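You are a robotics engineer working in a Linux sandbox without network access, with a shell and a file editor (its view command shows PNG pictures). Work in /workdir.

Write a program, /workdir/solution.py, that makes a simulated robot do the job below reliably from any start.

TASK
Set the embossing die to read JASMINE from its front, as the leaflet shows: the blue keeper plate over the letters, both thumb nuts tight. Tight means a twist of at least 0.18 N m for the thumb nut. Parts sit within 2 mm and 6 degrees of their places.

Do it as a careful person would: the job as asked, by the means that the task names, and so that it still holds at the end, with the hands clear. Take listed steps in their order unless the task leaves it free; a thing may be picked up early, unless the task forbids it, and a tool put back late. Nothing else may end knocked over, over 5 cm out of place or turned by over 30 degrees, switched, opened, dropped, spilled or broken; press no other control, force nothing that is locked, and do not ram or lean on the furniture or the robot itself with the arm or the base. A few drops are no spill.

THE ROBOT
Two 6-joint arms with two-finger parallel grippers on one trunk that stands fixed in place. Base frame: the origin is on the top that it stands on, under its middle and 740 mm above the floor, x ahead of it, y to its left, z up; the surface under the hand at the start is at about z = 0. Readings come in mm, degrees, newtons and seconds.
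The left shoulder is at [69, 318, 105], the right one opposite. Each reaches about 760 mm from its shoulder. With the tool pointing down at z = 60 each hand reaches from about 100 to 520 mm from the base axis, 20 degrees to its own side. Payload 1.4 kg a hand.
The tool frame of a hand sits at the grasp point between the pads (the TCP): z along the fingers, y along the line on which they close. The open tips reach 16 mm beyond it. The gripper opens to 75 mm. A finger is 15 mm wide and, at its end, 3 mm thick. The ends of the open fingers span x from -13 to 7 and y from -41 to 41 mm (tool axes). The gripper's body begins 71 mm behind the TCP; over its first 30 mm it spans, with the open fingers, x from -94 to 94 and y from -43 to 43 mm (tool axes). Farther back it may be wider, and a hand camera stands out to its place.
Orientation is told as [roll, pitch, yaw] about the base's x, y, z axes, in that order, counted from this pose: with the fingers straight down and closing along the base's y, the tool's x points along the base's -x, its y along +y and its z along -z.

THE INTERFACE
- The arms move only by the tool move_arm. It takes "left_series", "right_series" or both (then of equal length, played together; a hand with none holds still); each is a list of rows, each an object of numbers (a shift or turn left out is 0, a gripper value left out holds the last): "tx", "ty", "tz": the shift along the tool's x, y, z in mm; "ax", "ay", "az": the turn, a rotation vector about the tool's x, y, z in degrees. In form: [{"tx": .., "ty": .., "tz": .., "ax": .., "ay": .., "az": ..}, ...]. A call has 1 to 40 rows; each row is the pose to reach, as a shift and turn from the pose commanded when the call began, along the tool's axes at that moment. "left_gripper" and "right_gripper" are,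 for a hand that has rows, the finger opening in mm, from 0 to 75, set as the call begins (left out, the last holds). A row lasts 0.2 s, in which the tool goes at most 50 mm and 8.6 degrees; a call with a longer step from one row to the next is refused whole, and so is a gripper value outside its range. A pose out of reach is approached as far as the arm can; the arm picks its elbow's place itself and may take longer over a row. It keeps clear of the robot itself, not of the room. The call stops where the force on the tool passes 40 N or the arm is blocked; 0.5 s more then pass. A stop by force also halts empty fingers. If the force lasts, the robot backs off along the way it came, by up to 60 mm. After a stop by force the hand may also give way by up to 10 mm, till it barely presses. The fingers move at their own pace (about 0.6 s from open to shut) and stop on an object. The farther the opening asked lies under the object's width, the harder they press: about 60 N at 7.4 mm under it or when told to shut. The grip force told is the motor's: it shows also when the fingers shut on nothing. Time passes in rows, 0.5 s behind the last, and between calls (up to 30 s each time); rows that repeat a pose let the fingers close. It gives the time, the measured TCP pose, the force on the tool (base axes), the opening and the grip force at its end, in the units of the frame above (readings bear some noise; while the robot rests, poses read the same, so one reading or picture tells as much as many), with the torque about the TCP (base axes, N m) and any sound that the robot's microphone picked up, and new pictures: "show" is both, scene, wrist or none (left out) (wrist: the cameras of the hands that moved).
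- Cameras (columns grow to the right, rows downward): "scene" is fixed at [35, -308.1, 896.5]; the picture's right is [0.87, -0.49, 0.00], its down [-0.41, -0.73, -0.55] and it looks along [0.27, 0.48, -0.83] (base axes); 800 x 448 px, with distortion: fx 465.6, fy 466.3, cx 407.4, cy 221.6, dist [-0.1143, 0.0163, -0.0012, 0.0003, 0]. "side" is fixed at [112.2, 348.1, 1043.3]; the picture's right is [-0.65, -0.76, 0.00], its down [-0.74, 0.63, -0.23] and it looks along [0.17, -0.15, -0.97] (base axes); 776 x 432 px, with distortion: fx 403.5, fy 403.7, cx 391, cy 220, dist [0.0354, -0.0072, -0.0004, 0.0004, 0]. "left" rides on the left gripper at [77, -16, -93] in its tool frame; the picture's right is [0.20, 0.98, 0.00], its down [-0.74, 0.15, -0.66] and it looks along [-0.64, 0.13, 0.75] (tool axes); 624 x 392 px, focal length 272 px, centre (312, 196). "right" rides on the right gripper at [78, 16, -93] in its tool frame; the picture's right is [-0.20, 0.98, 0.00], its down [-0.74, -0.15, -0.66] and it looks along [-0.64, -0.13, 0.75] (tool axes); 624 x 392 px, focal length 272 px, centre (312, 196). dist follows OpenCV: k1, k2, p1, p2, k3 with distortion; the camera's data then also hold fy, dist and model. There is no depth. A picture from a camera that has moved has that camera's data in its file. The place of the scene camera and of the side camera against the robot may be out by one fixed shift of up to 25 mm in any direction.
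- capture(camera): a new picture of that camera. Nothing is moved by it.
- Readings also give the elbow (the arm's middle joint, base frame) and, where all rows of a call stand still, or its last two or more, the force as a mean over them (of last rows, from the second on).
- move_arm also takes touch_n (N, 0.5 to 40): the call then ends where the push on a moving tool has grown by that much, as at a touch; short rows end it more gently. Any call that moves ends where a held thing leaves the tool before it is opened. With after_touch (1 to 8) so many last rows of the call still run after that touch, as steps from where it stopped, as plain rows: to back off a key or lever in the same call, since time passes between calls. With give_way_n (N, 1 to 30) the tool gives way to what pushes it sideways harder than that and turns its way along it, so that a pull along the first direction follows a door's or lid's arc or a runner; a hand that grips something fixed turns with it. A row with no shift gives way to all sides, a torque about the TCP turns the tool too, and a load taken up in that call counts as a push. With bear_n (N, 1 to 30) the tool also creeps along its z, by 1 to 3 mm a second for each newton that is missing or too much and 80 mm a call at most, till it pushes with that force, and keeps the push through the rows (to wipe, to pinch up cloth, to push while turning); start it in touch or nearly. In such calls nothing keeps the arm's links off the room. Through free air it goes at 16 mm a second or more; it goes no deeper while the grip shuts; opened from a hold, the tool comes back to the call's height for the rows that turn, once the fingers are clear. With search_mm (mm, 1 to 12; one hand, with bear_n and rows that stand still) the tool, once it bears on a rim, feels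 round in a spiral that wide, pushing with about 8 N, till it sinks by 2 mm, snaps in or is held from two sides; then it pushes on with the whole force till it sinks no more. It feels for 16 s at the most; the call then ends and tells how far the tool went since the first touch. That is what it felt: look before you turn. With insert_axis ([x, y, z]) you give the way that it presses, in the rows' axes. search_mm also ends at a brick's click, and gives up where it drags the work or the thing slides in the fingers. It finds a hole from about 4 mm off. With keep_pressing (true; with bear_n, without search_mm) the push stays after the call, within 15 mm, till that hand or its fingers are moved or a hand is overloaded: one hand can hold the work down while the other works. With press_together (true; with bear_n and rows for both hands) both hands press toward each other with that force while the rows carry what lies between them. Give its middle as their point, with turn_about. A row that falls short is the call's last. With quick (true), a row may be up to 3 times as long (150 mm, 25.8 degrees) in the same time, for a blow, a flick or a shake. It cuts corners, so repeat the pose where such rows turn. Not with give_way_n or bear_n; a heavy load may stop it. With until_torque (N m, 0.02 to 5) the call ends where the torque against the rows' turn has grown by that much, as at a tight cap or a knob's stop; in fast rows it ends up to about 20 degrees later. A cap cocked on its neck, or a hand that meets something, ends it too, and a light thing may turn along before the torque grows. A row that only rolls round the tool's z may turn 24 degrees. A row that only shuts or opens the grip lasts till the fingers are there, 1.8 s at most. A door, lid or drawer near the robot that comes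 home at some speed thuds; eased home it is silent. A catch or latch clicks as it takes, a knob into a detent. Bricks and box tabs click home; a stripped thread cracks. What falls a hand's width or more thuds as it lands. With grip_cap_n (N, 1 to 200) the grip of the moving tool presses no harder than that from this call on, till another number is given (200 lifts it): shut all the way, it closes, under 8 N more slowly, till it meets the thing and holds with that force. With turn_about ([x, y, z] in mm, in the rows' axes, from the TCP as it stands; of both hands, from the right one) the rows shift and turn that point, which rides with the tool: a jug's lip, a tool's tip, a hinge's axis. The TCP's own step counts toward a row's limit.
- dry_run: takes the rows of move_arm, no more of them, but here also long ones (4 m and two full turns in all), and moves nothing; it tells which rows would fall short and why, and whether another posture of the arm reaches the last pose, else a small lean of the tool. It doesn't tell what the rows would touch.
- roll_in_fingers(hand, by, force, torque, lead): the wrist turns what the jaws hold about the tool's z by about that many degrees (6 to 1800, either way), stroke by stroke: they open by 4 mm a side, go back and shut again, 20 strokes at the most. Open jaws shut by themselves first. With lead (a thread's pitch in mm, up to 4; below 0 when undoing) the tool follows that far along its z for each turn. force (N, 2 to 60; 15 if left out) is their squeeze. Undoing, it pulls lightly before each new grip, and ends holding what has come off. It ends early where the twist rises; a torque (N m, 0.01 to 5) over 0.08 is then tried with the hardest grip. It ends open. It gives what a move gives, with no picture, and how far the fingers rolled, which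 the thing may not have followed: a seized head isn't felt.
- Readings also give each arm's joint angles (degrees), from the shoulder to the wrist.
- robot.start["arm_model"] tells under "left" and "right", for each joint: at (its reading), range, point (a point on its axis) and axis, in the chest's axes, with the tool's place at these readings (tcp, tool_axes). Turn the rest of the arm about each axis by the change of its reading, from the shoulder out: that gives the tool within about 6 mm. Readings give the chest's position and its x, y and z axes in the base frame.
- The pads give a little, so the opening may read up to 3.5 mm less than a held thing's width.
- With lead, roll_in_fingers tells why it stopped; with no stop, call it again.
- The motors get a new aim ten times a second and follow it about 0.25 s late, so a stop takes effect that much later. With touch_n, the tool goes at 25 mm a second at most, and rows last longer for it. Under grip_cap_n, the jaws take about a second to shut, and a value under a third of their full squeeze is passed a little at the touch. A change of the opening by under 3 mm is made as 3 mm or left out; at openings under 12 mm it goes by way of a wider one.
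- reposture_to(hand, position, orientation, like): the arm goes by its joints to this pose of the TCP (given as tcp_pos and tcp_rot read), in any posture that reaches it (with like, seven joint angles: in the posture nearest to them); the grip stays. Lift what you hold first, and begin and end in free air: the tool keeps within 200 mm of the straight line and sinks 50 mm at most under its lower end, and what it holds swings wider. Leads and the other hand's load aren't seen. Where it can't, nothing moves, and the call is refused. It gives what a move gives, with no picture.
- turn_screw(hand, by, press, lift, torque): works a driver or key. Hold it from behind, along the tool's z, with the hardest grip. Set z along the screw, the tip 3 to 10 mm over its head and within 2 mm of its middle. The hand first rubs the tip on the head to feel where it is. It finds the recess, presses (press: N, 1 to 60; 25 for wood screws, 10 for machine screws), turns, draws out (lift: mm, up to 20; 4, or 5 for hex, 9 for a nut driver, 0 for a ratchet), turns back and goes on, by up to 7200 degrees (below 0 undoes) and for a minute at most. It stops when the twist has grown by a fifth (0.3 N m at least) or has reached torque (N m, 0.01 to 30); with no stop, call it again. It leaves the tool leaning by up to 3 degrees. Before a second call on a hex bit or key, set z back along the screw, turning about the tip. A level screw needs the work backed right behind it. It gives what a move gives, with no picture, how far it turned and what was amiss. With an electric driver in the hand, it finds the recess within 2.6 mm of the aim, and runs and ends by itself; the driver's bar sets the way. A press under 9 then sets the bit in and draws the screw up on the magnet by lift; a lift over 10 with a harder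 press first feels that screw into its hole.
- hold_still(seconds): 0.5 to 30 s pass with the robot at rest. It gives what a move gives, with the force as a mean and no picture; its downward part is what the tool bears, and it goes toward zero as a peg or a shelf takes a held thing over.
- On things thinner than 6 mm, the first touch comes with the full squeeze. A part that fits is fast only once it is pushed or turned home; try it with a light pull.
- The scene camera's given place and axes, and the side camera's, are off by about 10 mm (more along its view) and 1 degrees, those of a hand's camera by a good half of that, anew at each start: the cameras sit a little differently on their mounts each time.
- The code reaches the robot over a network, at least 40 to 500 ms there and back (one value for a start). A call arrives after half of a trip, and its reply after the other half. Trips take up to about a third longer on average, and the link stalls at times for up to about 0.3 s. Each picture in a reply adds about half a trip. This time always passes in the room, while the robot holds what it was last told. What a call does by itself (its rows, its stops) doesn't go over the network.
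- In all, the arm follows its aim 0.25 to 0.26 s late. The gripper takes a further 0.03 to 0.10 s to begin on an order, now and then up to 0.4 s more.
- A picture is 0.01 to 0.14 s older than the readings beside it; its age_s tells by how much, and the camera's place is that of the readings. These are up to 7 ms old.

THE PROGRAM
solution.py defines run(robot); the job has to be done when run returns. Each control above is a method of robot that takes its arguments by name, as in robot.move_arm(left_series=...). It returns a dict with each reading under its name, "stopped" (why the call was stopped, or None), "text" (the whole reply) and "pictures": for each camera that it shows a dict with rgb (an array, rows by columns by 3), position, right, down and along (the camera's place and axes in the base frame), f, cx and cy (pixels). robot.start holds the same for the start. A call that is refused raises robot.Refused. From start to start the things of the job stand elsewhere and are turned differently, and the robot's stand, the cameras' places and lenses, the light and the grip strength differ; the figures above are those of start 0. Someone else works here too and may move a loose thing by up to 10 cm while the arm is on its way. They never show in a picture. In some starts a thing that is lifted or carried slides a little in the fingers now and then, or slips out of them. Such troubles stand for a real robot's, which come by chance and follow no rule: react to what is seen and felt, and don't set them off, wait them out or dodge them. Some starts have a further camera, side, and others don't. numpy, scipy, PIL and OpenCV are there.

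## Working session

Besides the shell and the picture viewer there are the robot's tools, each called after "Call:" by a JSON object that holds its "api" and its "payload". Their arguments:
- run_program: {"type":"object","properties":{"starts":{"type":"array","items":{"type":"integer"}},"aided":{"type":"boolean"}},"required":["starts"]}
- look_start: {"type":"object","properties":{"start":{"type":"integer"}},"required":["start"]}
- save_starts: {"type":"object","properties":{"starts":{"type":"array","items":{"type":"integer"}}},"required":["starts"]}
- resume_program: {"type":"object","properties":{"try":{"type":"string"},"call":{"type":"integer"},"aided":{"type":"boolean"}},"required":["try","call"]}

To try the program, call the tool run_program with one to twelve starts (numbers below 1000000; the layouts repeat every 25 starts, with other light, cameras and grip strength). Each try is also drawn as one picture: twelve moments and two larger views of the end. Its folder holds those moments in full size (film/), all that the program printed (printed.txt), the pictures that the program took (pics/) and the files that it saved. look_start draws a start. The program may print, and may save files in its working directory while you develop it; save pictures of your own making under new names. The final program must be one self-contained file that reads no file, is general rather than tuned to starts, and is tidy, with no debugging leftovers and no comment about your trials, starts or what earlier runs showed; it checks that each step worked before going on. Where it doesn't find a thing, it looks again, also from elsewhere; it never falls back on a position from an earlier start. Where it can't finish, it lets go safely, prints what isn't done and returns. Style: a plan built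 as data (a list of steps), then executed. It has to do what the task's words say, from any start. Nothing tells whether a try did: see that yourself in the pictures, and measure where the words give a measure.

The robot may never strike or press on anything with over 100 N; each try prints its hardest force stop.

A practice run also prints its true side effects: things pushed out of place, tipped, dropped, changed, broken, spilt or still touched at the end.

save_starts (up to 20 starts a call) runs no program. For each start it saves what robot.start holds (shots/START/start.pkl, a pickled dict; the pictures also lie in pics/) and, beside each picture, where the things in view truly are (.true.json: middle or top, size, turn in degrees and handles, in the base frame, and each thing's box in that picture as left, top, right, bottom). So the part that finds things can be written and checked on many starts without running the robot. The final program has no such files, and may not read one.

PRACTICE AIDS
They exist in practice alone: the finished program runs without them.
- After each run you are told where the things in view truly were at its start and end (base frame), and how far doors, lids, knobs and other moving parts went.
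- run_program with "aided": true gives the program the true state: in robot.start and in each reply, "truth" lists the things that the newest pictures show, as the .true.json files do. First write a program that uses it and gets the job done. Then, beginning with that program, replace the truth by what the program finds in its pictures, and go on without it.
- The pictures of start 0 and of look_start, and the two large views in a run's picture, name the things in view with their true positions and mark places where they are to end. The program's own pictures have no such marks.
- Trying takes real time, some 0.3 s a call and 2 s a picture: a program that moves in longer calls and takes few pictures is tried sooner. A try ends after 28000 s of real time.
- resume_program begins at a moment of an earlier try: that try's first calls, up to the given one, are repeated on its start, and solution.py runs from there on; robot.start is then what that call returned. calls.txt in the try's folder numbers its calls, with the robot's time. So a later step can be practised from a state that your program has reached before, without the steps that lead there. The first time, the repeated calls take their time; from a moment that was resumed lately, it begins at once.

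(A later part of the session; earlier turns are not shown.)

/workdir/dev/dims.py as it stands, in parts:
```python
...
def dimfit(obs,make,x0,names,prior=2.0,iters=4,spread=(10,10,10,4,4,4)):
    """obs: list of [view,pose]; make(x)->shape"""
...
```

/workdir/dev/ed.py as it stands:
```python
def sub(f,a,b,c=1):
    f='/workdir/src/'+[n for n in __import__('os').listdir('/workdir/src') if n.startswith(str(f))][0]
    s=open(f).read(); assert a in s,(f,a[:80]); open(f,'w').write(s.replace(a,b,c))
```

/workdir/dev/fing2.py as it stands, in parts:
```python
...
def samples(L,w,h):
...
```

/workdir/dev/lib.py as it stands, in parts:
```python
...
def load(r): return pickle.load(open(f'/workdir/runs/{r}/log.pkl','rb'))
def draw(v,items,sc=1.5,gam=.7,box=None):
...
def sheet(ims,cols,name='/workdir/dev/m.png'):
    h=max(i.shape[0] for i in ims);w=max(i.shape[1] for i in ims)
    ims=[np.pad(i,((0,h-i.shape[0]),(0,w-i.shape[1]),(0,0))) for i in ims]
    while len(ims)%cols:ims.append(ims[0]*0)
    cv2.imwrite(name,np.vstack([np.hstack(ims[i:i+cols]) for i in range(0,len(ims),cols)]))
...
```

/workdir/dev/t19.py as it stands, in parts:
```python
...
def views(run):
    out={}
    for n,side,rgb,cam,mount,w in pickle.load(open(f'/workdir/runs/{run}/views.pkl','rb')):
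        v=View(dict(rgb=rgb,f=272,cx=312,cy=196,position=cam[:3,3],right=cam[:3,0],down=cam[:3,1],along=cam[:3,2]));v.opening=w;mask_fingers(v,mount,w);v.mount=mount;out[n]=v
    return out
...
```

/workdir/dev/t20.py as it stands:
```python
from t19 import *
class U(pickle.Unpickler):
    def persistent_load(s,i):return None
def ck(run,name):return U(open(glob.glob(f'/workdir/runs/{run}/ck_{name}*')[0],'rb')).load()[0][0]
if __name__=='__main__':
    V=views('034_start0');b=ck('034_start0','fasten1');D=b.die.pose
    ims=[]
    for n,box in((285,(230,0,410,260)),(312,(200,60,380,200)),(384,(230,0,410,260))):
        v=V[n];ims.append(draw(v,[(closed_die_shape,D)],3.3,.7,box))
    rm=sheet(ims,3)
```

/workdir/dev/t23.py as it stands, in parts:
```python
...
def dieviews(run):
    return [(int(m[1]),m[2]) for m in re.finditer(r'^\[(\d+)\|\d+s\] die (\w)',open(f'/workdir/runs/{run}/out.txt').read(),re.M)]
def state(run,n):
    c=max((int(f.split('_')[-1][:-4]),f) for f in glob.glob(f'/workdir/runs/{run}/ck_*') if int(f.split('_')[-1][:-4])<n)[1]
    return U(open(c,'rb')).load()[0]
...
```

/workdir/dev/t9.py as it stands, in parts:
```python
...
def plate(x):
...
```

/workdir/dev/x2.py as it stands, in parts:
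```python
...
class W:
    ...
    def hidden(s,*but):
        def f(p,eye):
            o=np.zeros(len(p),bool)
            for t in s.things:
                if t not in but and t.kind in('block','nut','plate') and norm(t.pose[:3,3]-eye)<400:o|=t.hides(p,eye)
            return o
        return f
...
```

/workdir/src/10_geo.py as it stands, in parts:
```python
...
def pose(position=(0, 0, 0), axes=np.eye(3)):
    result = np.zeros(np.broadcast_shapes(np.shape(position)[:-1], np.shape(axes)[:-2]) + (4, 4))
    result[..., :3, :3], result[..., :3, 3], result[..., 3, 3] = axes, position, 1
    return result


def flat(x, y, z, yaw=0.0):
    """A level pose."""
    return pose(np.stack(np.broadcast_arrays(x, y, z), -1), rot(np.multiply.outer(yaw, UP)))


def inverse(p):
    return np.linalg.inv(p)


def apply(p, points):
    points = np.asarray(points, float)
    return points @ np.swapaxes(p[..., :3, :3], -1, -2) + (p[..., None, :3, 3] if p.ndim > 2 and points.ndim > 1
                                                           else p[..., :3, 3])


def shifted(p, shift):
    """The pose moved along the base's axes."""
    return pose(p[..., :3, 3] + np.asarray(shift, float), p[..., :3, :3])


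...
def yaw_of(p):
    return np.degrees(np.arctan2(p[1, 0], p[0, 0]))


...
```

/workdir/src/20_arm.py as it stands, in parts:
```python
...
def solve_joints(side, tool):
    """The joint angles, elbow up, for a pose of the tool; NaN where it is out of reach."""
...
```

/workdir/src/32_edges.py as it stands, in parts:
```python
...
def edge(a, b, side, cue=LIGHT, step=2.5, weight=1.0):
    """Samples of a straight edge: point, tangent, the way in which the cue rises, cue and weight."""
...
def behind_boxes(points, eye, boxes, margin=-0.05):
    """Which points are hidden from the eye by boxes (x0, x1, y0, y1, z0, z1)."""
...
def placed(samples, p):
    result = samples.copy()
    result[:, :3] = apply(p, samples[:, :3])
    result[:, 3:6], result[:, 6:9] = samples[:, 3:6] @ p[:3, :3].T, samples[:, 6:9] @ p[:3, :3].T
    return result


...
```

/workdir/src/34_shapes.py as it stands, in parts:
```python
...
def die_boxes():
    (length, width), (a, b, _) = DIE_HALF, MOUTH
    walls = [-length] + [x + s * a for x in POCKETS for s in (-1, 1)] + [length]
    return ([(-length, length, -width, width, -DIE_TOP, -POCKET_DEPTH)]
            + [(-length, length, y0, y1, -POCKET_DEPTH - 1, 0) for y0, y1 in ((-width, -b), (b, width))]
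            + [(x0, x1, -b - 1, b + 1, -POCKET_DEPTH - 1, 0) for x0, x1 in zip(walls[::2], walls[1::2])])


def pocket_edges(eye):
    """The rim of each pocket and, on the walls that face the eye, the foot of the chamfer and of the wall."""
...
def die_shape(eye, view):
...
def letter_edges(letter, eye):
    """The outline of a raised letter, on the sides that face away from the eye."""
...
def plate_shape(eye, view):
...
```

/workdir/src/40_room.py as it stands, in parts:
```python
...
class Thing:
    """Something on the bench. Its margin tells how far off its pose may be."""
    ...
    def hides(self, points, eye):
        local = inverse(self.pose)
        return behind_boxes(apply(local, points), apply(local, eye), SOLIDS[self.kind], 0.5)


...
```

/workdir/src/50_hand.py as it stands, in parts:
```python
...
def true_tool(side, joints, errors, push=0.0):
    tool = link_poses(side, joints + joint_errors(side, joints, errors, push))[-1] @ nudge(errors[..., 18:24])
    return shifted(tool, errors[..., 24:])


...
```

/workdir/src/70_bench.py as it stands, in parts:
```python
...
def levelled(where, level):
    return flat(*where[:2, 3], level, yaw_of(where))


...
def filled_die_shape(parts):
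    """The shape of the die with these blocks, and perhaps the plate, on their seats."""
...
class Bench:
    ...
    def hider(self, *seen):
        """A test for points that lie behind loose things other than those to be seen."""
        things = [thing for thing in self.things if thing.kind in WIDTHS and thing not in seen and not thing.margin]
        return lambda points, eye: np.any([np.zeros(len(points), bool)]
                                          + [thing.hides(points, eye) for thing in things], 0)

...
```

View /workdir/dev/m.png

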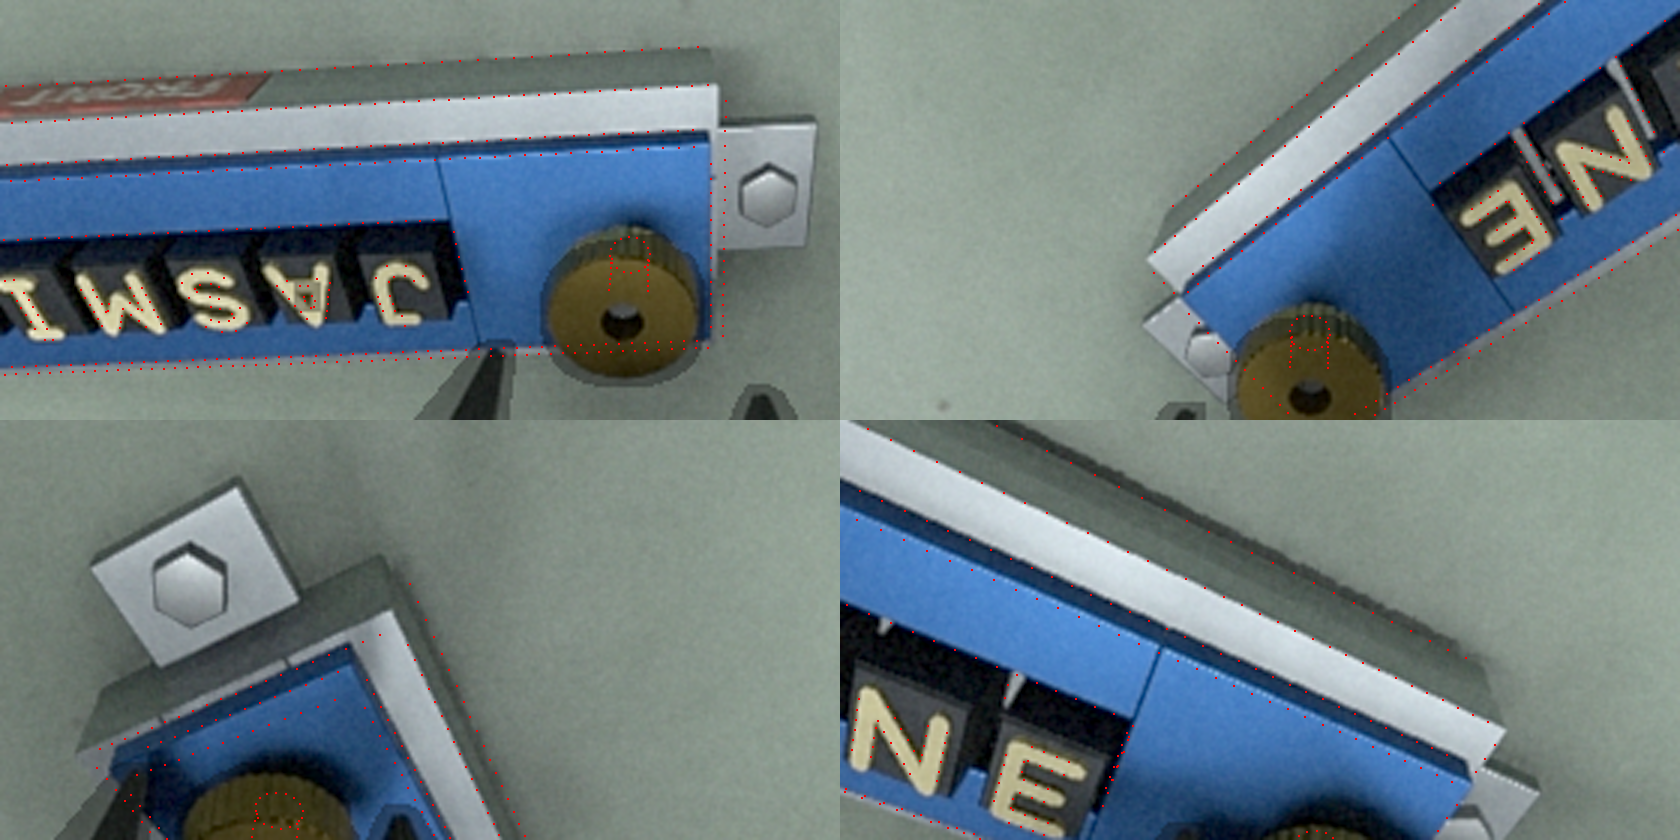

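```bash
cd /workdir; grep -h "work_in\|aimed" runs/034_start0/out.txt | head -16; grep -h "work_in\|aimed" runs/034_start3/out.txt | head -16; cd dev; cat > t25.py <<'E'
from t23 import *
for run,n in(('034_start0',453),('034_start3',340)):
    b,_=state(run,n);c=b.calibration
    R={}
    for hand,joints,push,is_die,seen,level,w in c.sightings:
        P=true_tool(hand.side,joints,hand.errors,push)@seen
        R.setdefault((hand.side,round(level[2,3])),[]).append(P[2,3]-level[2,3])
    for k,v in sorted(R.items()):print(run,k,len(v),np.round(np.median(v),2),np.round(np.std(v),2))
E
python3 t25.py
```

```text
[72|181s] aimed [-0.44 -0.48 13.86  0.29  0.15 -0.33]
[74|186s] work_in True [-0.04 -0.61 -0.31 -0.23 -0.12 -0.14]
[97|235s] aimed [-1.6   1.38 15.29  0.35 -0.06  0.11]
[99|240s] work_in True [-0.21 -0.44  0.27 -0.06 -0.04 -0.26]
[116|274s] aimed [ 0.57 -0.14 14.94 -0.27  0.27  0.05]
[118|279s] work_in True [-0.55 -0.03  0.87 -0.19 -0.22 -0.09]
[139|324s] aimed [-0.53  0.1  14.49  0.13 -0.02 -0.19]
[141|330s] work_in True [-0.29 -0.69  0.51 -0.06 -0.12 -0.01]
[158|364s] aimed [-0.16  0.75 14.79  0.06  0.18 -0.11]
[160|370s] work_in True [ 0.06  0.1   0.63 -0.14 -0.22  0.03]
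[183|419s] aimed [ 0.1  -0.35 13.55  0.03 -0.01 -0.11]
[185|425s] work_in True [ 0.04  0.27 -0.25 -0.31 -0.01 -0.33]
[207|473s] aimed [-0.41  1.12 15.04 -0.13  0.44 -0.28]
[210|482s] work_in True [-0.98 -0.43  0.94 -0.19 -0.26 -0.02]
[231|537s] aimed [ 0.29  0.38 29.47 -0.14  0.12 -0.06]
[238|558s] work_in False [ 1.38  3.17 22.34  0.79 -0.4   0.31]
[189|551s] aimed [ 1.6   0.8  16.86  0.12 -0.05  0.03]
[194|566s] work_in True [ 0.75 -0.21  2.16  0.39 -0.17  0.35]
[214|611s] aimed [ 0.36 -0.26 17.2   0.2  -0.21 -0.13]
[216|616s] work_in True [ 0.85 -1.1   1.    0.19  0.04  0.04]
[233|653s] aimed [-0.21  0.02 21.88  0.39 -0.67  0.03]
[235|658s] work_in True [ 1.04  0.28  0.72  0.09 -0.34  0.18]
[258|710s] aimed [-1.06 -0.58 13.17 -0.1   0.04  0.04]
[260|716s] work_in True [-0.61  0.37  0.8  -0.04 -0.22  0.26]
[281|761s] aimed [-1.2  -0.43 13.63 -0.09  0.31  0.25]
[283|766s] work_in True [ 0.1   0.02  0.66  0.01 -0.15 -0.06]
[299|798s] aimed [-0.47 -0.43 10.15 -0.14  0.4  -0.11]
[301|803s] work_in True [ 1.83  0.2  -0.6   0.08 -0.04 -0.09]
[326|854s] aimed [ 0.1  -0.56 15.17 -0.07 -5.08 -0.11]
[328|860s] work_in True [ 0.46 -0.68  0.79  0.1  -0.05 -0.02]
[348|903s] aimed [ 0.4   0.24 33.35  0.01 -0.21 -0.09]
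[354|923s] work_in False [ 5.57  0.08 28.68  0.78 -1.41  0.06]
034_start0 ('left', 0) 1 -0.29 0.0
034_start0 ('left', 4) 7 -0.95 0.47
034_start0 ('left', 24) 26 0.15 1.23
034_start0 ('right', 0) 2 -0.45 1.07
034_start0 ('right', 14) 2 -3.13 1.16
034_start0 ('right', 24) 6 0.59 0.41
034_start3 ('left', 0) 3 -0.32 0.21
034_start3 ('left', 14) 4 -1.19 0.98
034_start3 ('left', 24) 6 0.33 0.36
034_start3 ('right', 0) 4 -6.09 5.01
034_start3 ('right', 4) 7 0.15 0.34
034_start3 ('right', 14) 3 -1.79 1.02
034_start3 ('right', 24) 24 0.06 0.37
```

```bash
cd /workdir/dev; cat > t26.py <<'E'
from t23 import *
import lib
from dims import dimfit
def make(x):
    def shape(eye,view):
        lib.PLATE_TOP,lib.PLATE_HALF,lib.WINDOW_HALF=x[0],(x[1],x[2]),(x[3],x[4])
        lib.PLATE_BOXES=[(-x[1],x[1],-x[2],-x[4],0,x[0]),(-x[1],x[1],x[4],x[2],0,x[0]),(-x[1],-x[3],-11,11,0,x[0]),(x[3],x[1],-11,11,0,x[0])]
        return lib.plate_shape(eye,view)
    return shape
for run in('034_start0','034_start3'):
    V=views(run);obs=[]
    for m in re.finditer(r'^\[(\d+)\|\d+s\] spot (\w) plate \d+ \[.*?\] \S+ \d+ \[(.*?)\] (\S+)',open(f'/workdir/runs/{run}/out.txt').read(),re.M):
        n=int(m[1]);P=flat(*map(float,m[3].split()),float(m[4]))
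        for k in (n,n+4):
          if k in V and n<420:
            f=fit([V[k]],make([8,124,24,69.9,10.3]),P,(5,5,5,1,1,2),(10,7,5,3,2))
            if f.share>.55:obs.append([V[k],f.pose,(5,5,5,2,2,2),k,P])
    print(run,[o[3] for o in obs])
    x=dimfit(obs,make,[8,124,24,69.9,10.3],'ptop plen pw wl ww'.split(),iters=4)
    print(np.array([o[1][2,3]-o[4][2,3] for o in obs]))
E
python3 t26.py
```

```text
034_start0 [51, 55, 219]
0 0.74 {'ptop': 7.46, 'plen': 123.58, 'pw': 23.82, 'wl': 69.46, 'ww': 10.35}
1 0.79 {'ptop': 7.1, 'plen': 123.44, 'pw': 24.03, 'wl': 69.3, 'ww': 10.53}
2 0.80 {'ptop': 6.96, 'plen': 123.44, 'pw': 24.16, 'wl': 69.28, 'ww': 10.63}
3 0.81 {'ptop': 6.89, 'plen': 123.4, 'pw': 24.26, 'wl': 69.25, 'ww': 10.71}
sd [0.1  0.15 0.12 0.16 0.06]
[-2.43  4.76 -3.74]
034_start3 [49, 89, 93, 108, 111, 115, 127, 130, 134, 146, 149, 168, 332, 336, 394, 396, 400]
0 0.78 {'ptop': 7.79, 'plen': 123.88, 'pw': 23.59, 'wl': 69.79, 'ww': 10.34}
1 0.79 {'ptop': 7.74, 'plen': 123.77, 'pw': 23.46, 'wl': 69.71, 'ww': 10.34}
2 0.78 {'ptop': 7.73, 'plen': 123.73, 'pw': 23.41, 'wl': 69.72, 'ww': 10.35}
3 0.78 {'ptop': 7.73, 'plen': 123.71, 'pw': 23.4, 'wl': 69.75, 'ww': 10.36}
sd [0.03 0.08 0.04 0.1  0.02]
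[-0.22  2.6   0.3   1.86 -1.88 -3.79 -0.47 -2.64 -2.4  -0.06  3.38 -7.65  2.17  1.44  1.68  1.4   1.56]
```

```bash
cd /workdir/dev; python3 - <<'E'
from ed import sub
sub(32,'''def fit(views, shape, guess, spread, reaches=(7, 5, 3.5, 2.5, 2), hidden=None, noise=0.5):
    """Move a shape from its guessed pose onto its edges in the views. shape(eye, view) gives the edge samples
    seen from eye, spread tells how far off the guess may be, hidden(points, eye) what other things hide."""
    prior = np.diag(1 / np.asarray(spread, float) ** 2) if np.ndim(spread) == 1 else spread
    where, information, agree = guess, np.zeros((6, 6)), np.zeros(0)''','''def fit(views, shape, guess, spread, reaches=(7, 5, 3.5, 2.5, 2), hidden=None, noise=0.5, start=(0, 0, 0)):
    """Move a shape onto its edges in the views, starting at a point of its guessed pose. shape(eye, view) gives
    the edge samples seen from eye, spread tells how far off the guess may be, hidden(points, eye) what is hidden."""
    prior = np.diag(1 / np.asarray(spread, float) ** 2) if np.ndim(spread) == 1 else spread
    where, information, agree = guess @ pose(start), np.zeros((6, 6)), np.zeros(0)''')
sub(34,'''def die_shape(eye, view):
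    (length, width), parts = DIE_HALF, [pocket_edges(eye)]''','''def die_shape(eye, view):
    eye = eye + BEVEL * UP
    (length, width), parts = DIE_HALF, [pocket_edges(eye)]''')
sub(34,'''    samples = samples[~behind_boxes(samples[:, :3], eye, die_boxes() + posts)]
''','''    samples = placed(samples[~behind_boxes(samples[:, :3], eye, die_boxes() + posts)], pose(-BEVEL * UP))
''')
sub(34,"(x0, y0, 0.7 - DIE_TOP), (x1, y1, 0.7 - DIE_TOP)","(x0, y0, 2 * BEVEL - DIE_TOP), (x1, y1, 2 * BEVEL - DIE_TOP)")
sub(34,"DIE_TOP, DIE_HALF = 24.0, (126.0, 32.0)","DIE_TOP, DIE_HALF, BEVEL = 24.0, (126.0, 31.9), 0.6")
sub(34,'''PLATE_HALF, PLATE_TOP, WINDOW_HALF, PLATE_HOLE = (124.0, 24.0), 8.0, (69.9, 10.3), 4.3
PLATE_BOXES = [(-124, 124, -24, -10.3, 0, 8), (-124, 124, 10.3, 24, 0, 8),
               (-124, -69.9, -11, 11, 0, 8), (69.9, 124, -11, 11, 0, 8)]''','''PLATE_HALF, PLATE_TOP, WINDOW_HALF, PLATE_HOLE = (123.5, 23.4), 7.9, (69.6, 10.3), 4.3
PLATE_BOXES = [(-123.5, 123.5, -23.4, -10.3, 0, 7.9), (-123.5, 123.5, 10.3, 23.4, 0, 7.9),
               (-123.5, -69.6, -11, 11, 0, 7.9), (69.6, 123.5, -11, 11, 0, 7.9)]''')
sub(70,'''        return np.vstack([samples] + [placed(letter_edges(block.letter, eye - block.seat[:3, 3]), block.seat)
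                                      for block in blocks])''','''        return np.vstack([samples] + [placed(letter_edges(block.letter, eye - block.seat[:3, 3]), shifted(block.seat, UP))
                                      for block in blocks])''')
sub(70,"samples[~behind_boxes(samples[:, :3], eye, PLATE_BOXES, 0.3)], plate_shape","samples[~behind_boxes(samples[:, :3], eye, PLATE_BOXES, 0.7)], plate_shape")
E
cat > t27.py <<'E'
from t23 import *
for run,lo,hi in(('034_start0',190,460),('034_start3',170,430)):
    V=views(run);print(run)
    for n,s in dieviews(run):
        if not lo<n<hi:continue
        b,step=state(run,n);v=V[n];h=b.hands[s=='r'];tool=v.camera@inverse(v.mount);D=shifted(b.die.pose,.6*UP)
        parts=[p for p in b.things if p.seat is not None and p.kind!='nut']
        k='block' if 'set' in step else 'plate' if 'plate' in step else 'nut'
        if k=='block' and n%2:continue
        if k=='plate':H=[Thing('plate',flat(*apply(tool,TIP)-(0,0,4),yaw_of(D)))]
        elif k=='block':H=[Thing('block',flat(*apply(tool,TIP)-(0,0,15),yaw_of(D)),1)]
        else:H=[Thing('nut',flat(*apply(tool,TIP)-(0,0,7),yaw_of(tool)))] if v.opening<35 else [Thing('nut',D@flat(x,0,z)) for x in STUDS for z in(8,16)]
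        hid=lambda P,e:np.any([t.hides(P,e) for t in H],0)
        out=[]
        pt=D@pose(apply(inverse(D),apply(tool,TIP))*(1,0,0)+(0,0,0 if k=='block' else 26))
        sh=filled_die_shape(parts);t0=time.time()
        for sp,noise in(((2,2,1.2,.4,.4,.4),1.),((2,2,1.2,.4,.4,.4),2.)):
            F=[fit([v],sh,D,sp,(4,3,2,2),hid,noise,st) for st in ((0,0,0),(2,0,0),(-2,0,0),(0,2,0),(0,-2,0))]+[fit([v],sh,D,sp,(10,7,5,3.5,2.5,2),hid,noise)]
            f=max(F,key=Fit.merit)
            g=gap(np.eye(4),inverse(pt)@f.pose@inverse(D)@pt);out.append(f'{g} {f.share:.2f} {f.count} #{F.index(f)}')
        print(n,k,len(parts),*out)
print(time.time()-t0)
E
python3 t27.py
```

```text
034_start0
196 block 6 [-0.01  0.23  0.62  0.05 -0.15 -0.  ] 0.88 201 #2 [ 0.01  0.23  0.46  0.02 -0.07 -0.  ] 0.87 200 #2
204 block 6 [-0.51  0.12  0.33  0.08 -0.21  0.05] 0.86 198 #1 [-0.55  0.12  0.26  0.03 -0.1   0.04] 0.86 197 #0
223 plate 7 [ 1.47  0.12 -1.41 -0.02 -0.11  0.12] 0.80 158 #5 [ 1.66  0.19 -1.17  0.01 -0.08  0.06] 0.78 154 #5
243 plate 7 [ 1.81  0.49 -1.62  0.02 -0.12  0.01] 0.80 159 #5 [ 1.97  0.59 -1.4   0.02 -0.11 -0.01] 0.78 155 #1
280 nut 8 [-0.65 -1.08 -0.59 -0.17 -0.07  0.1 ] 0.83 190 #5 [-0.57 -1.12 -0.41 -0.05 -0.05  0.08] 0.84 192 #1
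285 nut 8 [-0.37 -1.07 -0.62 -0.19 -0.07  0.11] 0.81 162 #5 [-0.32 -1.12 -0.5  -0.05 -0.06  0.1 ] 0.79 159 #5
294 nut 8 [ 0.36 -1.24 -0.4  -0.16 -0.07  0.16] 0.83 181 #0 [ 0.36 -1.27 -0.36 -0.05 -0.05  0.14] 0.82 179 #0
299 nut 8 [ 0.68 -1.45 -0.35 -0.22 -0.1   0.09] 0.79 157 #0 [ 0.69 -1.52 -0.32 -0.06 -0.05  0.09] 0.80 159 #5
302 nut 8 [ 0.15 -1.15 -0.14 -0.24 -0.09  0.15] 0.80 161 #5 [ 0.17 -1.18 -0.13 -0.07 -0.03  0.11] 0.80 160 #1
312 nut 8 [-0.86 -1.27  0.13 -0.28  0.08  0.17] 0.75 489 #2 [-0.85 -1.25 -0.05 -0.1   0.01  0.13] 0.75 491 #5
329 nut 8 [ 1.18 -0.66 -0.87 -0.29 -0.02  0.02] 0.71 188 #1 [-0.96 -0.7  -0.57 -0.11 -0.07  0.02] 0.70 188 #2
345 nut 8 [-1.23 -0.11 -0.27 -0.24 -0.04  0.24] 0.65 165 #2 [-1.23 -0.15 -0.24 -0.07 -0.03  0.21] 0.63 159 #2
361 nut 8 [ 1.   -0.24 -0.82 -0.26 -0.04  0.1 ] 0.77 175 #4 [ 0.63 -0.17 -0.1  -0.1   0.02  0.08] 0.78 179 #5
379 nut 8 [ 0.33  0.2   0.95  0.04 -0.14  0.17] 0.66 204 #0 [ 0.14  0.33  0.39 -0.   -0.06  0.09] 0.65 200 #1
384 nut 8 [-0.77 -0.51  1.45 -0.23 -0.15  0.15] 0.70 185 #0 [ 1.46  0.08 -0.3  -0.05  0.03  0.08] 0.60 133 #1
387 nut 8 [-0.57 -0.12  0.98 -0.07 -0.    0.28] 0.67 139 #4 [ 1.76  0.25 -0.34 -0.04  0.05  0.08] 0.59 126 #1
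390 nut 8 [-0.91  0.21  1.05 -0.05 -0.1   0.19] 0.62 135 #2 [-1.07 -0.04  0.57 -0.01 -0.06 -0.01] 0.59 129 #4
398 nut 8 [ 0.61 -0.28  1.01 -0.15 -0.37 -0.33] 0.83 353 #1 [ 0.66 -0.15  0.62 -0.06 -0.12 -0.19] 0.85 356 #3
415 nut 8 [-0.06  1.78 -0.98 -0.45 -0.04 -0.32] 0.81 306 #5 [-0.07  1.77 -0.93 -0.16 -0.06 -0.22] 0.82 311 #3
431 nut 8 [ 0.26  1.38 -0.09 -0.43 -0.07 -0.38] 0.80 300 #1 [ 0.22  1.36 -0.11 -0.15 -0.1  -0.22] 0.82 306 #5
446 nut 8 [ 0.04  0.91 -0.07 -0.33 -0.06 -0.37] 0.82 307 #0 [ 0.01  0.89 -0.06 -0.12 -0.1  -0.25] 0.84 314 #5
453 nut 8 [ 0.49 -0.09  0.78 -0.08 -0.42 -0.11] 0.86 341 #5 [ 0.54  0.05  0.45 -0.04 -0.2  -0.  ] 0.87 343 #5
034_start3
178 block 0 [ 2.18 -1.76  1.79 -0.   -0.13  0.18] 0.79 199 #5 [ 2.23 -1.8   1.74 -0.01 -0.13  0.11] 0.79 199 #5
186 block 0 [ 0.08 -0.83  1.07  0.06  0.01 -0.1 ] 0.69 173 #1 [ 0.37 -0.89  0.86  0.02 -0.08 -0.01] 0.68 171 #1
206 block 1 [ 0.91 -0.19  0.63 -0.09  0.12  0.02] 0.72 187 #5 [ 1.01 -0.21  0.55 -0.04  0.04  0.05] 0.71 183 #1
214 block 1 [ 1.48 -0.44  0.66 -0.05  0.01 -0.07] 0.66 165 #1 [ 1.53 -0.45  0.61 -0.02 -0.01 -0.03] 0.65 163 #1
228 block 2 [ 0.43 -0.98  0.62 -0.06  0.   -0.12] 0.73 190 #1 [ 0.55 -1.    0.49 -0.02 -0.01 -0.07] 0.72 186 #1
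252 block 3 [ 0.08 -0.18  0.34 -0.03  0.    0.09] 0.66 188 #4 [ 0.07 -0.18  0.35 -0.02  0.01  0.06] 0.66 188 #0
258 block 3 [ 0.06  0.92  0.12 -0.12  0.04  0.09] 0.65 188 #0 [ 0.08  0.9   0.1  -0.04  0.02  0.09] 0.65 189 #0
270 block 4 [-0.24 -0.07  0.12 -0.12 -0.05  0.05] 0.77 216 #4 [-0.24 -0.08  0.11 -0.04 -0.02  0.04] 0.78 220 #3
278 block 4 [-0.59  0.49 -0.1  -0.08  0.04  0.11] 0.70 183 #0 [-0.58  0.49 -0.09 -0.03  0.02  0.1 ] 0.70 184 #3
294 block 5 [-0.57 -0.89  0.39 -0.15  0.09 -0.03] 0.78 170 #5 [-0.44 -0.92  0.22 -0.05  0.04  0.02] 0.77 168 #5
322 block 6 [-0.69  0.67 -0.01 -0.1   0.06  0.11] 0.85 142 #0 [-0.64  0.63 -0.03 -0.03  0.03  0.06] 0.83 140 #1
324 block 6 [-0.34 -0.41 -0.33 -0.17  0.09  0.04] 0.84 156 #2 [-0.32 -0.41 -0.32 -0.06  0.04  0.04] 0.82 154 #2
326 block 6 [-0.21 -0.05  0.07 -0.17  0.08  0.02] 0.79 152 #3 [-0.17 -0.06  0.06 -0.06  0.05  0.01] 0.80 155 #0
344 plate 7 [-0.03  1.19  0.68  0.09 -0.21  0.17] 0.88 209 #2 [ 0.06  1.23  0.61  0.05 -0.14  0.17] 0.87 207 #5
357 plate 7 [ 0.65 -0.19  0.7   0.05 -0.09  0.11] 0.88 203 #2 [ 0.78 -0.12  0.58  0.03 -0.08  0.09] 0.88 202 #2
373 plate 7 [ 0.75 -0.8   0.85  0.09 -0.16  0.08] 0.89 207 #2 [ 0.93 -0.72  0.71  0.05 -0.11  0.09] 0.88 206 #2
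408 plate 7 [ 0.99 -0.28  0.64  0.06 -0.13 -0.01] 0.87 208 #2 [ 1.   -0.25  0.57  0.03 -0.08  0.01] 0.87 208 #2
420 plate 7 [ 0.75 -0.13  0.67  0.1  -0.11  0.14] 0.85 198 #2 [ 0.77 -0.08  0.61  0.04 -0.1   0.11] 0.86 201 #1
0.5596811771392822
```

```bash
cd /workdir/dev; python3 - <<'E'
from ed import sub
sub(34,'''    samples = np.vstack(parts)
    posts = [(x - 5''','''    (end, half, z), sides = LUG, [(0, -1, 0), (1, 0, 0), (0, 1, 0)]
    corners = [(length, -half, z), (end, -half, z), (end, half, z), (length, half, z)]
    for turn in (np.eye(3), rot(180 * UP)):
        parts += [edge(turn @ a, turn @ b, turn @ side, ANY if turn @ side @ (eye - turn @ a) > 0 else GREEN, 2.0)
                  for a, b, side in zip(corners, corners[1:], sides)]
    samples = np.vstack(parts)
    posts = [(x - 5''')
sub(34,'''POCKETS, POCKET_DEPTH''','''LUG = (148.0, 14.0, -16.0)  # the end, the half width and the top of the lugs by which it is bolted down
POCKETS, POCKET_DEPTH''')
E
cat > t24.py <<'E'
from t23 import *
import lib
from dims import dimfit
run='034_start0';V=views(run);obs=[]
b,_=state(run,453);parts=[p for p in b.things if p.seat is not None and p.kind!='nut']
for n in (312,329,345,361,379,384,387,390,398,415,431,446,453):
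    b,step=state(run,n);v=V[n]
    m=cv2.dilate((v.map('brass')>.4).astype(np.uint8),np.ones((9,9),np.uint8));v.clear=v.clear*(1-m)
    obs.append([v,shifted(b.die.pose,.6*UP),(3,3,1,.3,.3,.6)])
def make(x):
    def shape(eye,view):
        lib.LUG=x[:3];lib.DIE_HALF=(x[3],31.9);lib.PLATE_HALF=(x[4],23.4)
        return lib.filled_die_shape(parts)(eye,view)
    return shape
x=np.array(eval(sys.argv[1]),float)
if len(sys.argv)>2:x=dimfit(obs,make,x,'end half z dlen plen'.split(),iters=6)
sheet([draw(obs[k][0],[(make(x),obs[k][1])],3,.7,box) for k,box in((0,(200,60,380,200)),(8,(200,60,380,200)),(1,(220,60,400,200)),(5,(230,40,410,180)),(2,(220,60,400,200)),(4,(230,40,410,180)))],3)
E
rm -f m.png; python3 t24.py "[148,14,-16,126,123.5]"
```

```text
(no output)
```

View /workdir/dev/m.png

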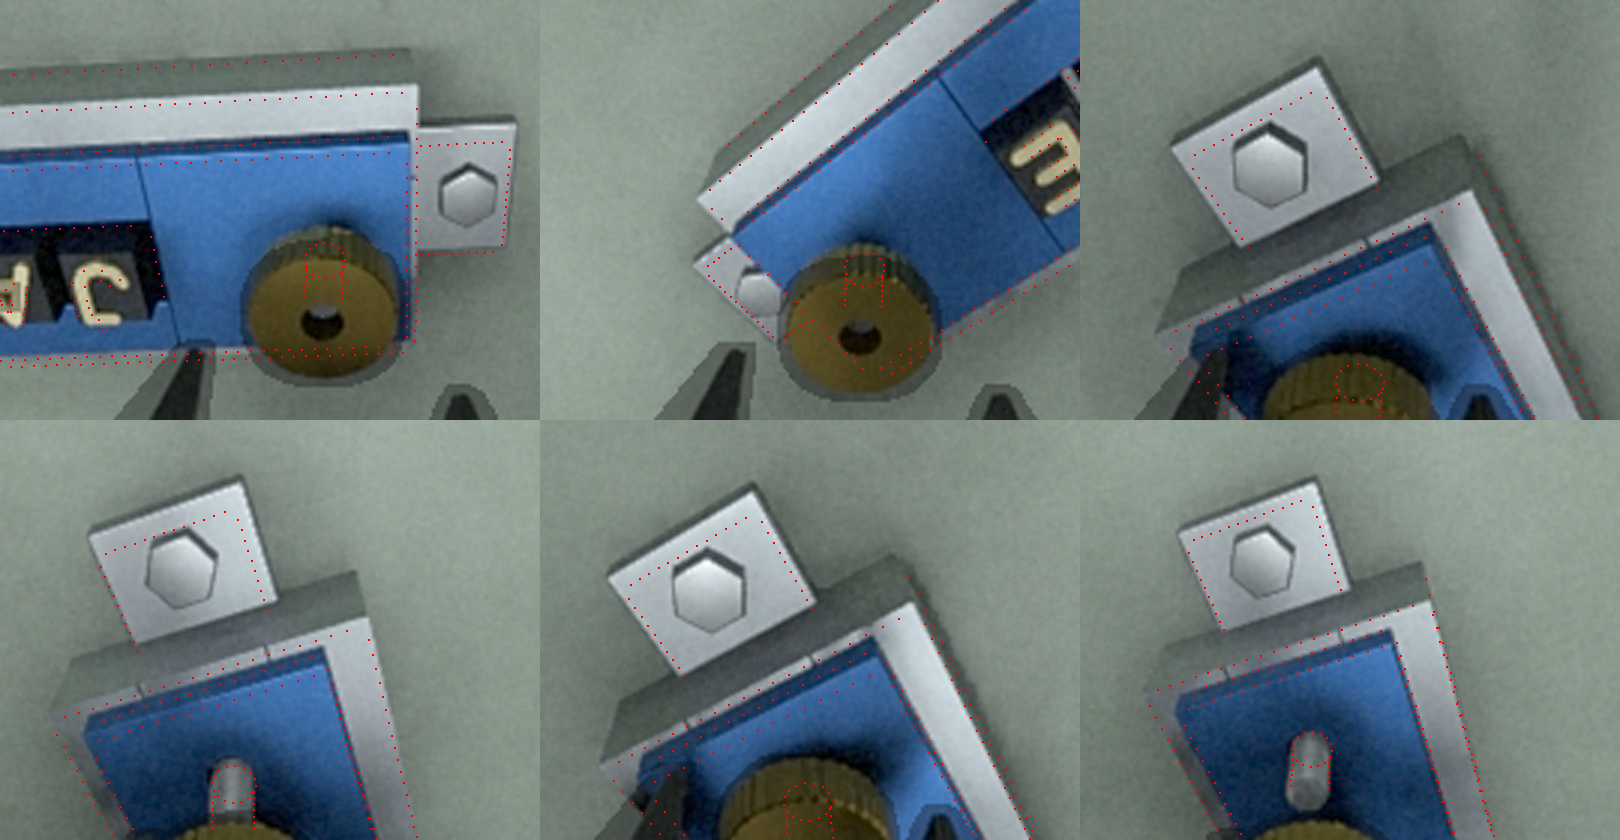

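```bash
cd /workdir/dev; sed -i 's/obs.append(\[v,shifted(b.die.pose,.6\*UP),/obs.append([v,shifted(b.die.pose,.6*UP)@pose(({329:-1.5,345:-1.5,361:-1,384:1.5,387:1.5,390:1}.get(n,0),0,0)),/' t24.py; rm -f m.png; python3 t24.py "[152,16,-20,126,123.5]" 1
```

```text
0 0.68 {'end': 151.32, 'half': 15.81, 'z': -19.26, 'dlen': 125.97, 'plen': 123.64}
1 0.73 {'end': 151.14, 'half': 15.64, 'z': -18.68, 'dlen': 125.94, 'plen': 123.67}
2 0.74 {'end': 151.09, 'half': 15.58, 'z': -18.44, 'dlen': 125.92, 'plen': 123.67}
3 0.75 {'end': 151.08, 'half': 15.58, 'z': -18.31, 'dlen': 125.92, 'plen': 123.68}
4 0.75 {'end': 151.08, 'half': 15.58, 'z': -18.27, 'dlen': 125.93, 'plen': 123.7}
5 0.74 {'end': 151.07, 'half': 15.58, 'z': -18.25, 'dlen': 125.93, 'plen': 123.69}
sd [0.07 0.03 0.09 0.06 0.06]
```

View /workdir/dev/m.png

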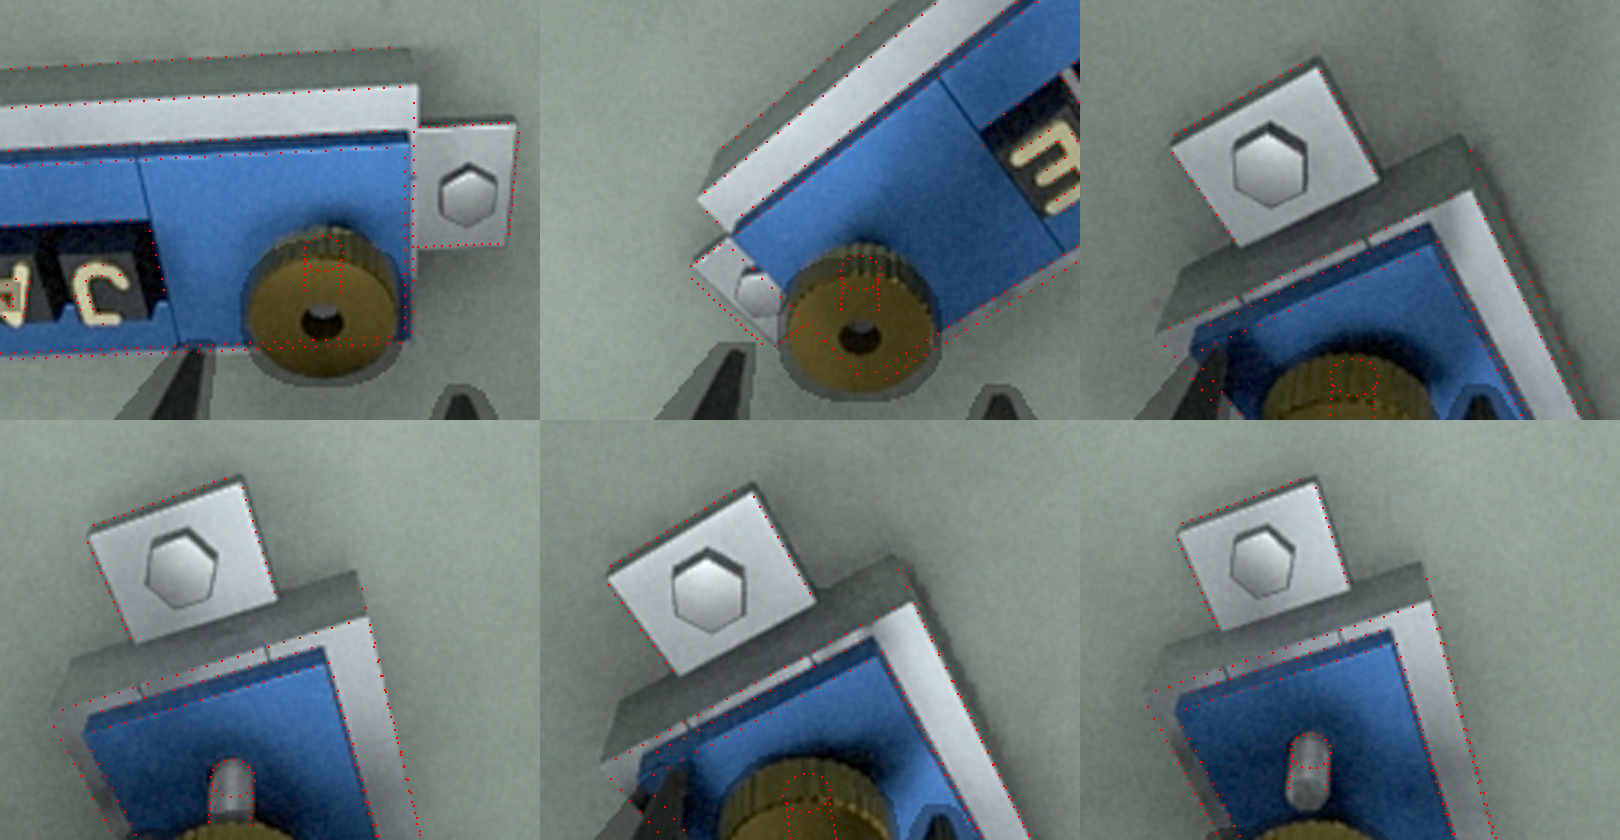

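```bash
cd /workdir/dev; python3 - <<'E'
from ed import sub
sub(34,'''        parts += [edge(turn @ a, turn @ b, turn @ side, ANY if turn @ side @ (eye - turn @ a) > 0 else GREEN, 2.0)
                  for a, b, side in zip(corners, corners[1:], sides)]''','''        parts += [edge(turn @ a, turn @ b, -turn @ side, step=2.0) for a, b, side in zip(corners, corners[1:], sides)]''')
E
python3 t24.py "[150.5,15.6,-18.5,126,123.6]" 1 | tail -2
```

```text
5 0.75 {'end': 149.65, 'half': 15.41, 'z': -18.45, 'dlen': 126.06, 'plen': 123.74}
sd [0.07 0.02 0.08 0.06 0.06]
```

```bash
cd /workdir/dev; python3 - <<'E'
from ed import sub
sub(34,"LUG = (148.0, 14.0, -16.0)","LUG = (149.7, 15.4, -18.4)")
sub(34,"= (123.5, 23.4), 7.9","= (123.6, 23.4), 7.9")
sub(34,"123.5","123.6",99)
sub(40,"(-148, 148, -16, 16, -DIE_TOP, -10)","(-150, 150, -16, 16, -DIE_TOP, -12)")
sub(50,'"plate": 3.0','"plate": 1.85')
sub(70,'''        found = fit([view], filled_die_shape(parts), self.die.pose, (3, 3, 2, 0.6, 0.6, 0.6),
                    (10, 7, 5, 3.5, 2.5, 2), self.hider(*parts))
''','''        spread = hand.doubt * np.array([2, 2, 1.2, 0.4, 0.4, 0.4])
        starts = [((0, 0, 0), (10, 7, 5, 3.5, 2.5, 2))] + [(start, (4, 3, 2, 2)) for start in
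                                                           ((0, 0, 0), (2, 0, 0), (-2, 0, 0), (0, 2, 0), (0, -2, 0))]
        found = max((fit([view], filled_die_shape(parts), self.die.pose, spread, reaches, self.hider(*parts), 1.0, start)
                     for start, reaches in starts), key=Fit.merit)
''')
E
cat > t28.py <<'E'
from t23 import *
run='034_start0';V=views(run)
true={312:8,329:5.5,345:3,361:.1,398:8,415:5.5,431:3,446:.4,453:0}
for n,s in dieviews(run):
    if n<379 and n not in true:continue
    b,step=state(run,n);v=V[n];tool=v.camera@inverse(v.mount);D=shifted(b.die.pose,.6*UP)
    parts=[p for p in b.things if p.seat is not None and p.kind!='nut']
    H=[Thing('nut',flat(*apply(tool,TIP)-(0,0,7),yaw_of(tool)))] if v.opening<35 else [Thing('nut',D@flat(x,0,z)) for x in STUDS for z in(8,16)]
    hid=lambda P,e:np.any([t.hides(P,e) for t in H],0)
    x=STUDS[n>370];pt=D@flat(x,0,8);sh=filled_die_shape(parts);sp=(2,2,1.2,.4,.4,.4)
    f=max([fit([v],sh,D,sp,(4,3,2,2),hid,1.,st) for st in ((0,0,0),(2,0,0),(-2,0,0),(0,2,0),(0,-2,0))]+[fit([v],sh,D,sp,(10,7,5,3.5,2.5,2),hid,1.)],key=Fit.merit)
    seat=f.pose@flat(x,0,8);o=f'{gap(np.eye(4),inverse(pt)@seat)} {f.share:.2f}'
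    if n in true:
        for noise,sxy in((.5,.6),(2,.4),(4,.3)):
            g=max([fit([v],nut_shape,shifted(seat,z*UP),(sxy,sxy,6,.2,.2,.1),(6,5,3.5,2.5,2),None,noise) for z in(0,3,6,9)],key=Fit.merit)
            o+=f' | {(inverse(seat)@g.pose)[:3,3]} {g.share:.2f}'
    print(n,true.get(n),o)
E
python3 t28.py
```

```text
312 8 [-0.38 -0.92 -1.12 -0.29 -0.3   0.03] 0.77 | [0.27 0.69 6.1 ] 0.95 | [0.14 0.02 7.19] 0.78 | [ 0.07 -0.03  7.21] 0.81
329 5.5 [-0.58 -0.9  -1.08 -0.49 -0.21  0.12] 0.74 | [ 0.4  -0.33  4.04] 0.83 | [ 0.03 -0.08  4.55] 0.82 | [ 0.01 -0.05  4.66] 0.82
345 3 [-0.72 -0.36 -1.07 -0.42 -0.29  0.32] 0.69 | [ 0.24 -0.09  1.74] 0.79 | [ 0.03 -0.    2.1 ] 0.79 | [ 0.01 -0.01  2.12] 0.76
361 0.1 [-0.72 -0.47 -1.13 -0.51 -0.18  0.2 ] 0.79 | [ 0.31 -0.26 -0.8 ] 0.85 | [-0.   -0.05 -0.38] 0.83 | [-0.   -0.01 -0.34] 0.81
379 None [ 0.03 -0.08  0.17 -0.05  0.02 -0.21] 0.66
384 None [ 1.79 -0.77  0.57 -0.29  0.19 -0.02] 0.77
387 None [ 2.06 -0.58  0.31 -0.18  0.11 -0.19] 0.71
390 None [ 1.71 -0.17  0.13 -0.12  0.16 -0.16] 0.71
398 8 [ 0.67 -0.19  0.47 -0.16 -0.12 -0.26] 0.84 | [0.37 0.81 5.43] 0.91 | [-0.1   0.13  6.72] 0.90 | [-0.02  0.01  6.9 ] 0.82
415 5.5 [-0.02  1.74 -0.73 -0.46 -0.18 -0.28] 0.80 | [0.   0.45 5.66] 0.63 | [0.07 0.03 5.19] 0.62 | [ 0.03 -0.02  5.29] 0.55
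431 3 [ 0.31  1.37  0.17 -0.46 -0.21 -0.32] 0.80 | [0.01 0.38 3.34] 0.59 | [0.07 0.03 2.88] 0.62 | [ 0.02 -0.01  2.88] 0.60
446 0.4 [ 0.15  1.06  0.48 -0.35 -0.33 -0.26] 0.81 | [ 0.28 -0.15 -0.14] 0.59 | [0.05 0.01 0.19] 0.50 | [0.01 0.   0.16] 0.51
453 0 [ 0.59 -0.05  0.57 -0.1  -0.31 -0.08] 0.86 | [ 0.3   0.73 -1.71] 0.77 | [ 0.01  0.04 -0.93] 0.82 | [-0.    0.   -0.88] 0.82
```

```bash
cd /workdir/dev; cat > t29.py <<'E'
from t23 import *
import lib
run='034_start0';V=views(run);LOG,STATE=load(run)
b,_=state(run,270);h=b.hands[1];plate=b.all('plate')[0]
st={n:(cmd,rd) for n,side,cmd,rd,*_ in STATE if side=='right'}
def tool(n):
    cmd,rd=st[n];q=solve_joints('right',rd);return true_tool('right',q,h.errors,np.tanh((solve_joints('right',cmd)-q)/.3))
P=shifted(b.die.pose,.6*UP)@plate.seat;ref=inverse(tool(263))@P
print(ref[:3,3])
ims=[]
for n in(215,219,223,243):
    v=V[n];T=v.camera@inverse(v.mount)
    G=(V[219].camera@inverse(v.mount) if n==215 else T)@ref
    G=levelled(G,G[2,3]) if n<243 else G
    if n<223:G=levelled(G,14)
    for noise,sp in((.5,(15,15,3,1,1,4)),(1.5,(5,5,1.2,.4,.4,2)),(3,(5,5,1.2,.4,.4,2))):
        f=fit([v],plate_shape,G,sp,(10,7,5,3.5,2.5,2),None,noise)
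        print(n,noise,gap(np.eye(4),inverse(G)@f.pose),f'{f.share:.2f}',f.count)
        if noise==.5:ims.append(draw(v,[(plate_shape,f.pose)],2,.7,(100,0,500,300)))
sheet(ims,2)
E
rm -f m.png; python3 t29.py
```

```text
[ 6.28 -0.62 13.51]
215 0.5 [ 9.03  1.68 -2.5   2.54  0.73 -0.36] 0.64 220
215 1.5 [-0.8   1.6  -2.37  0.07  0.24 -0.29] 0.70 227
215 3 [-2.99  1.85 -1.09  0.01  0.15 -0.43] 0.58 185
219 0.5 [-1.3   0.63  0.14  1.19  1.52  0.16] 0.46 166
219 1.5 [ 1.54  1.28 -2.51  0.01  0.43 -0.33] 0.69 249
219 3 [ 1.27  1.4  -2.03  0.02  0.35 -0.41] 0.66 237
223 0.5 [ 0.79  0.81 -1.82  0.83 -0.6  -0.12] 0.75 215
223 1.5 [ 0.73  0.81 -1.84  0.07 -0.5  -0.14] 0.77 256
223 3 [-0.46  0.8  -0.74  0.02 -0.08  0.05] 0.63 209
243 0.5 [ 0.58  0.86 -1.63  1.12 -0.18  0.22] 0.68 195
243 1.5 [ 0.65  0.86 -1.77  0.09 -0.17  0.2 ] 0.67 223
243 3 [-0.24  0.82 -0.86  0.01  0.04  0.37] 0.65 187
```

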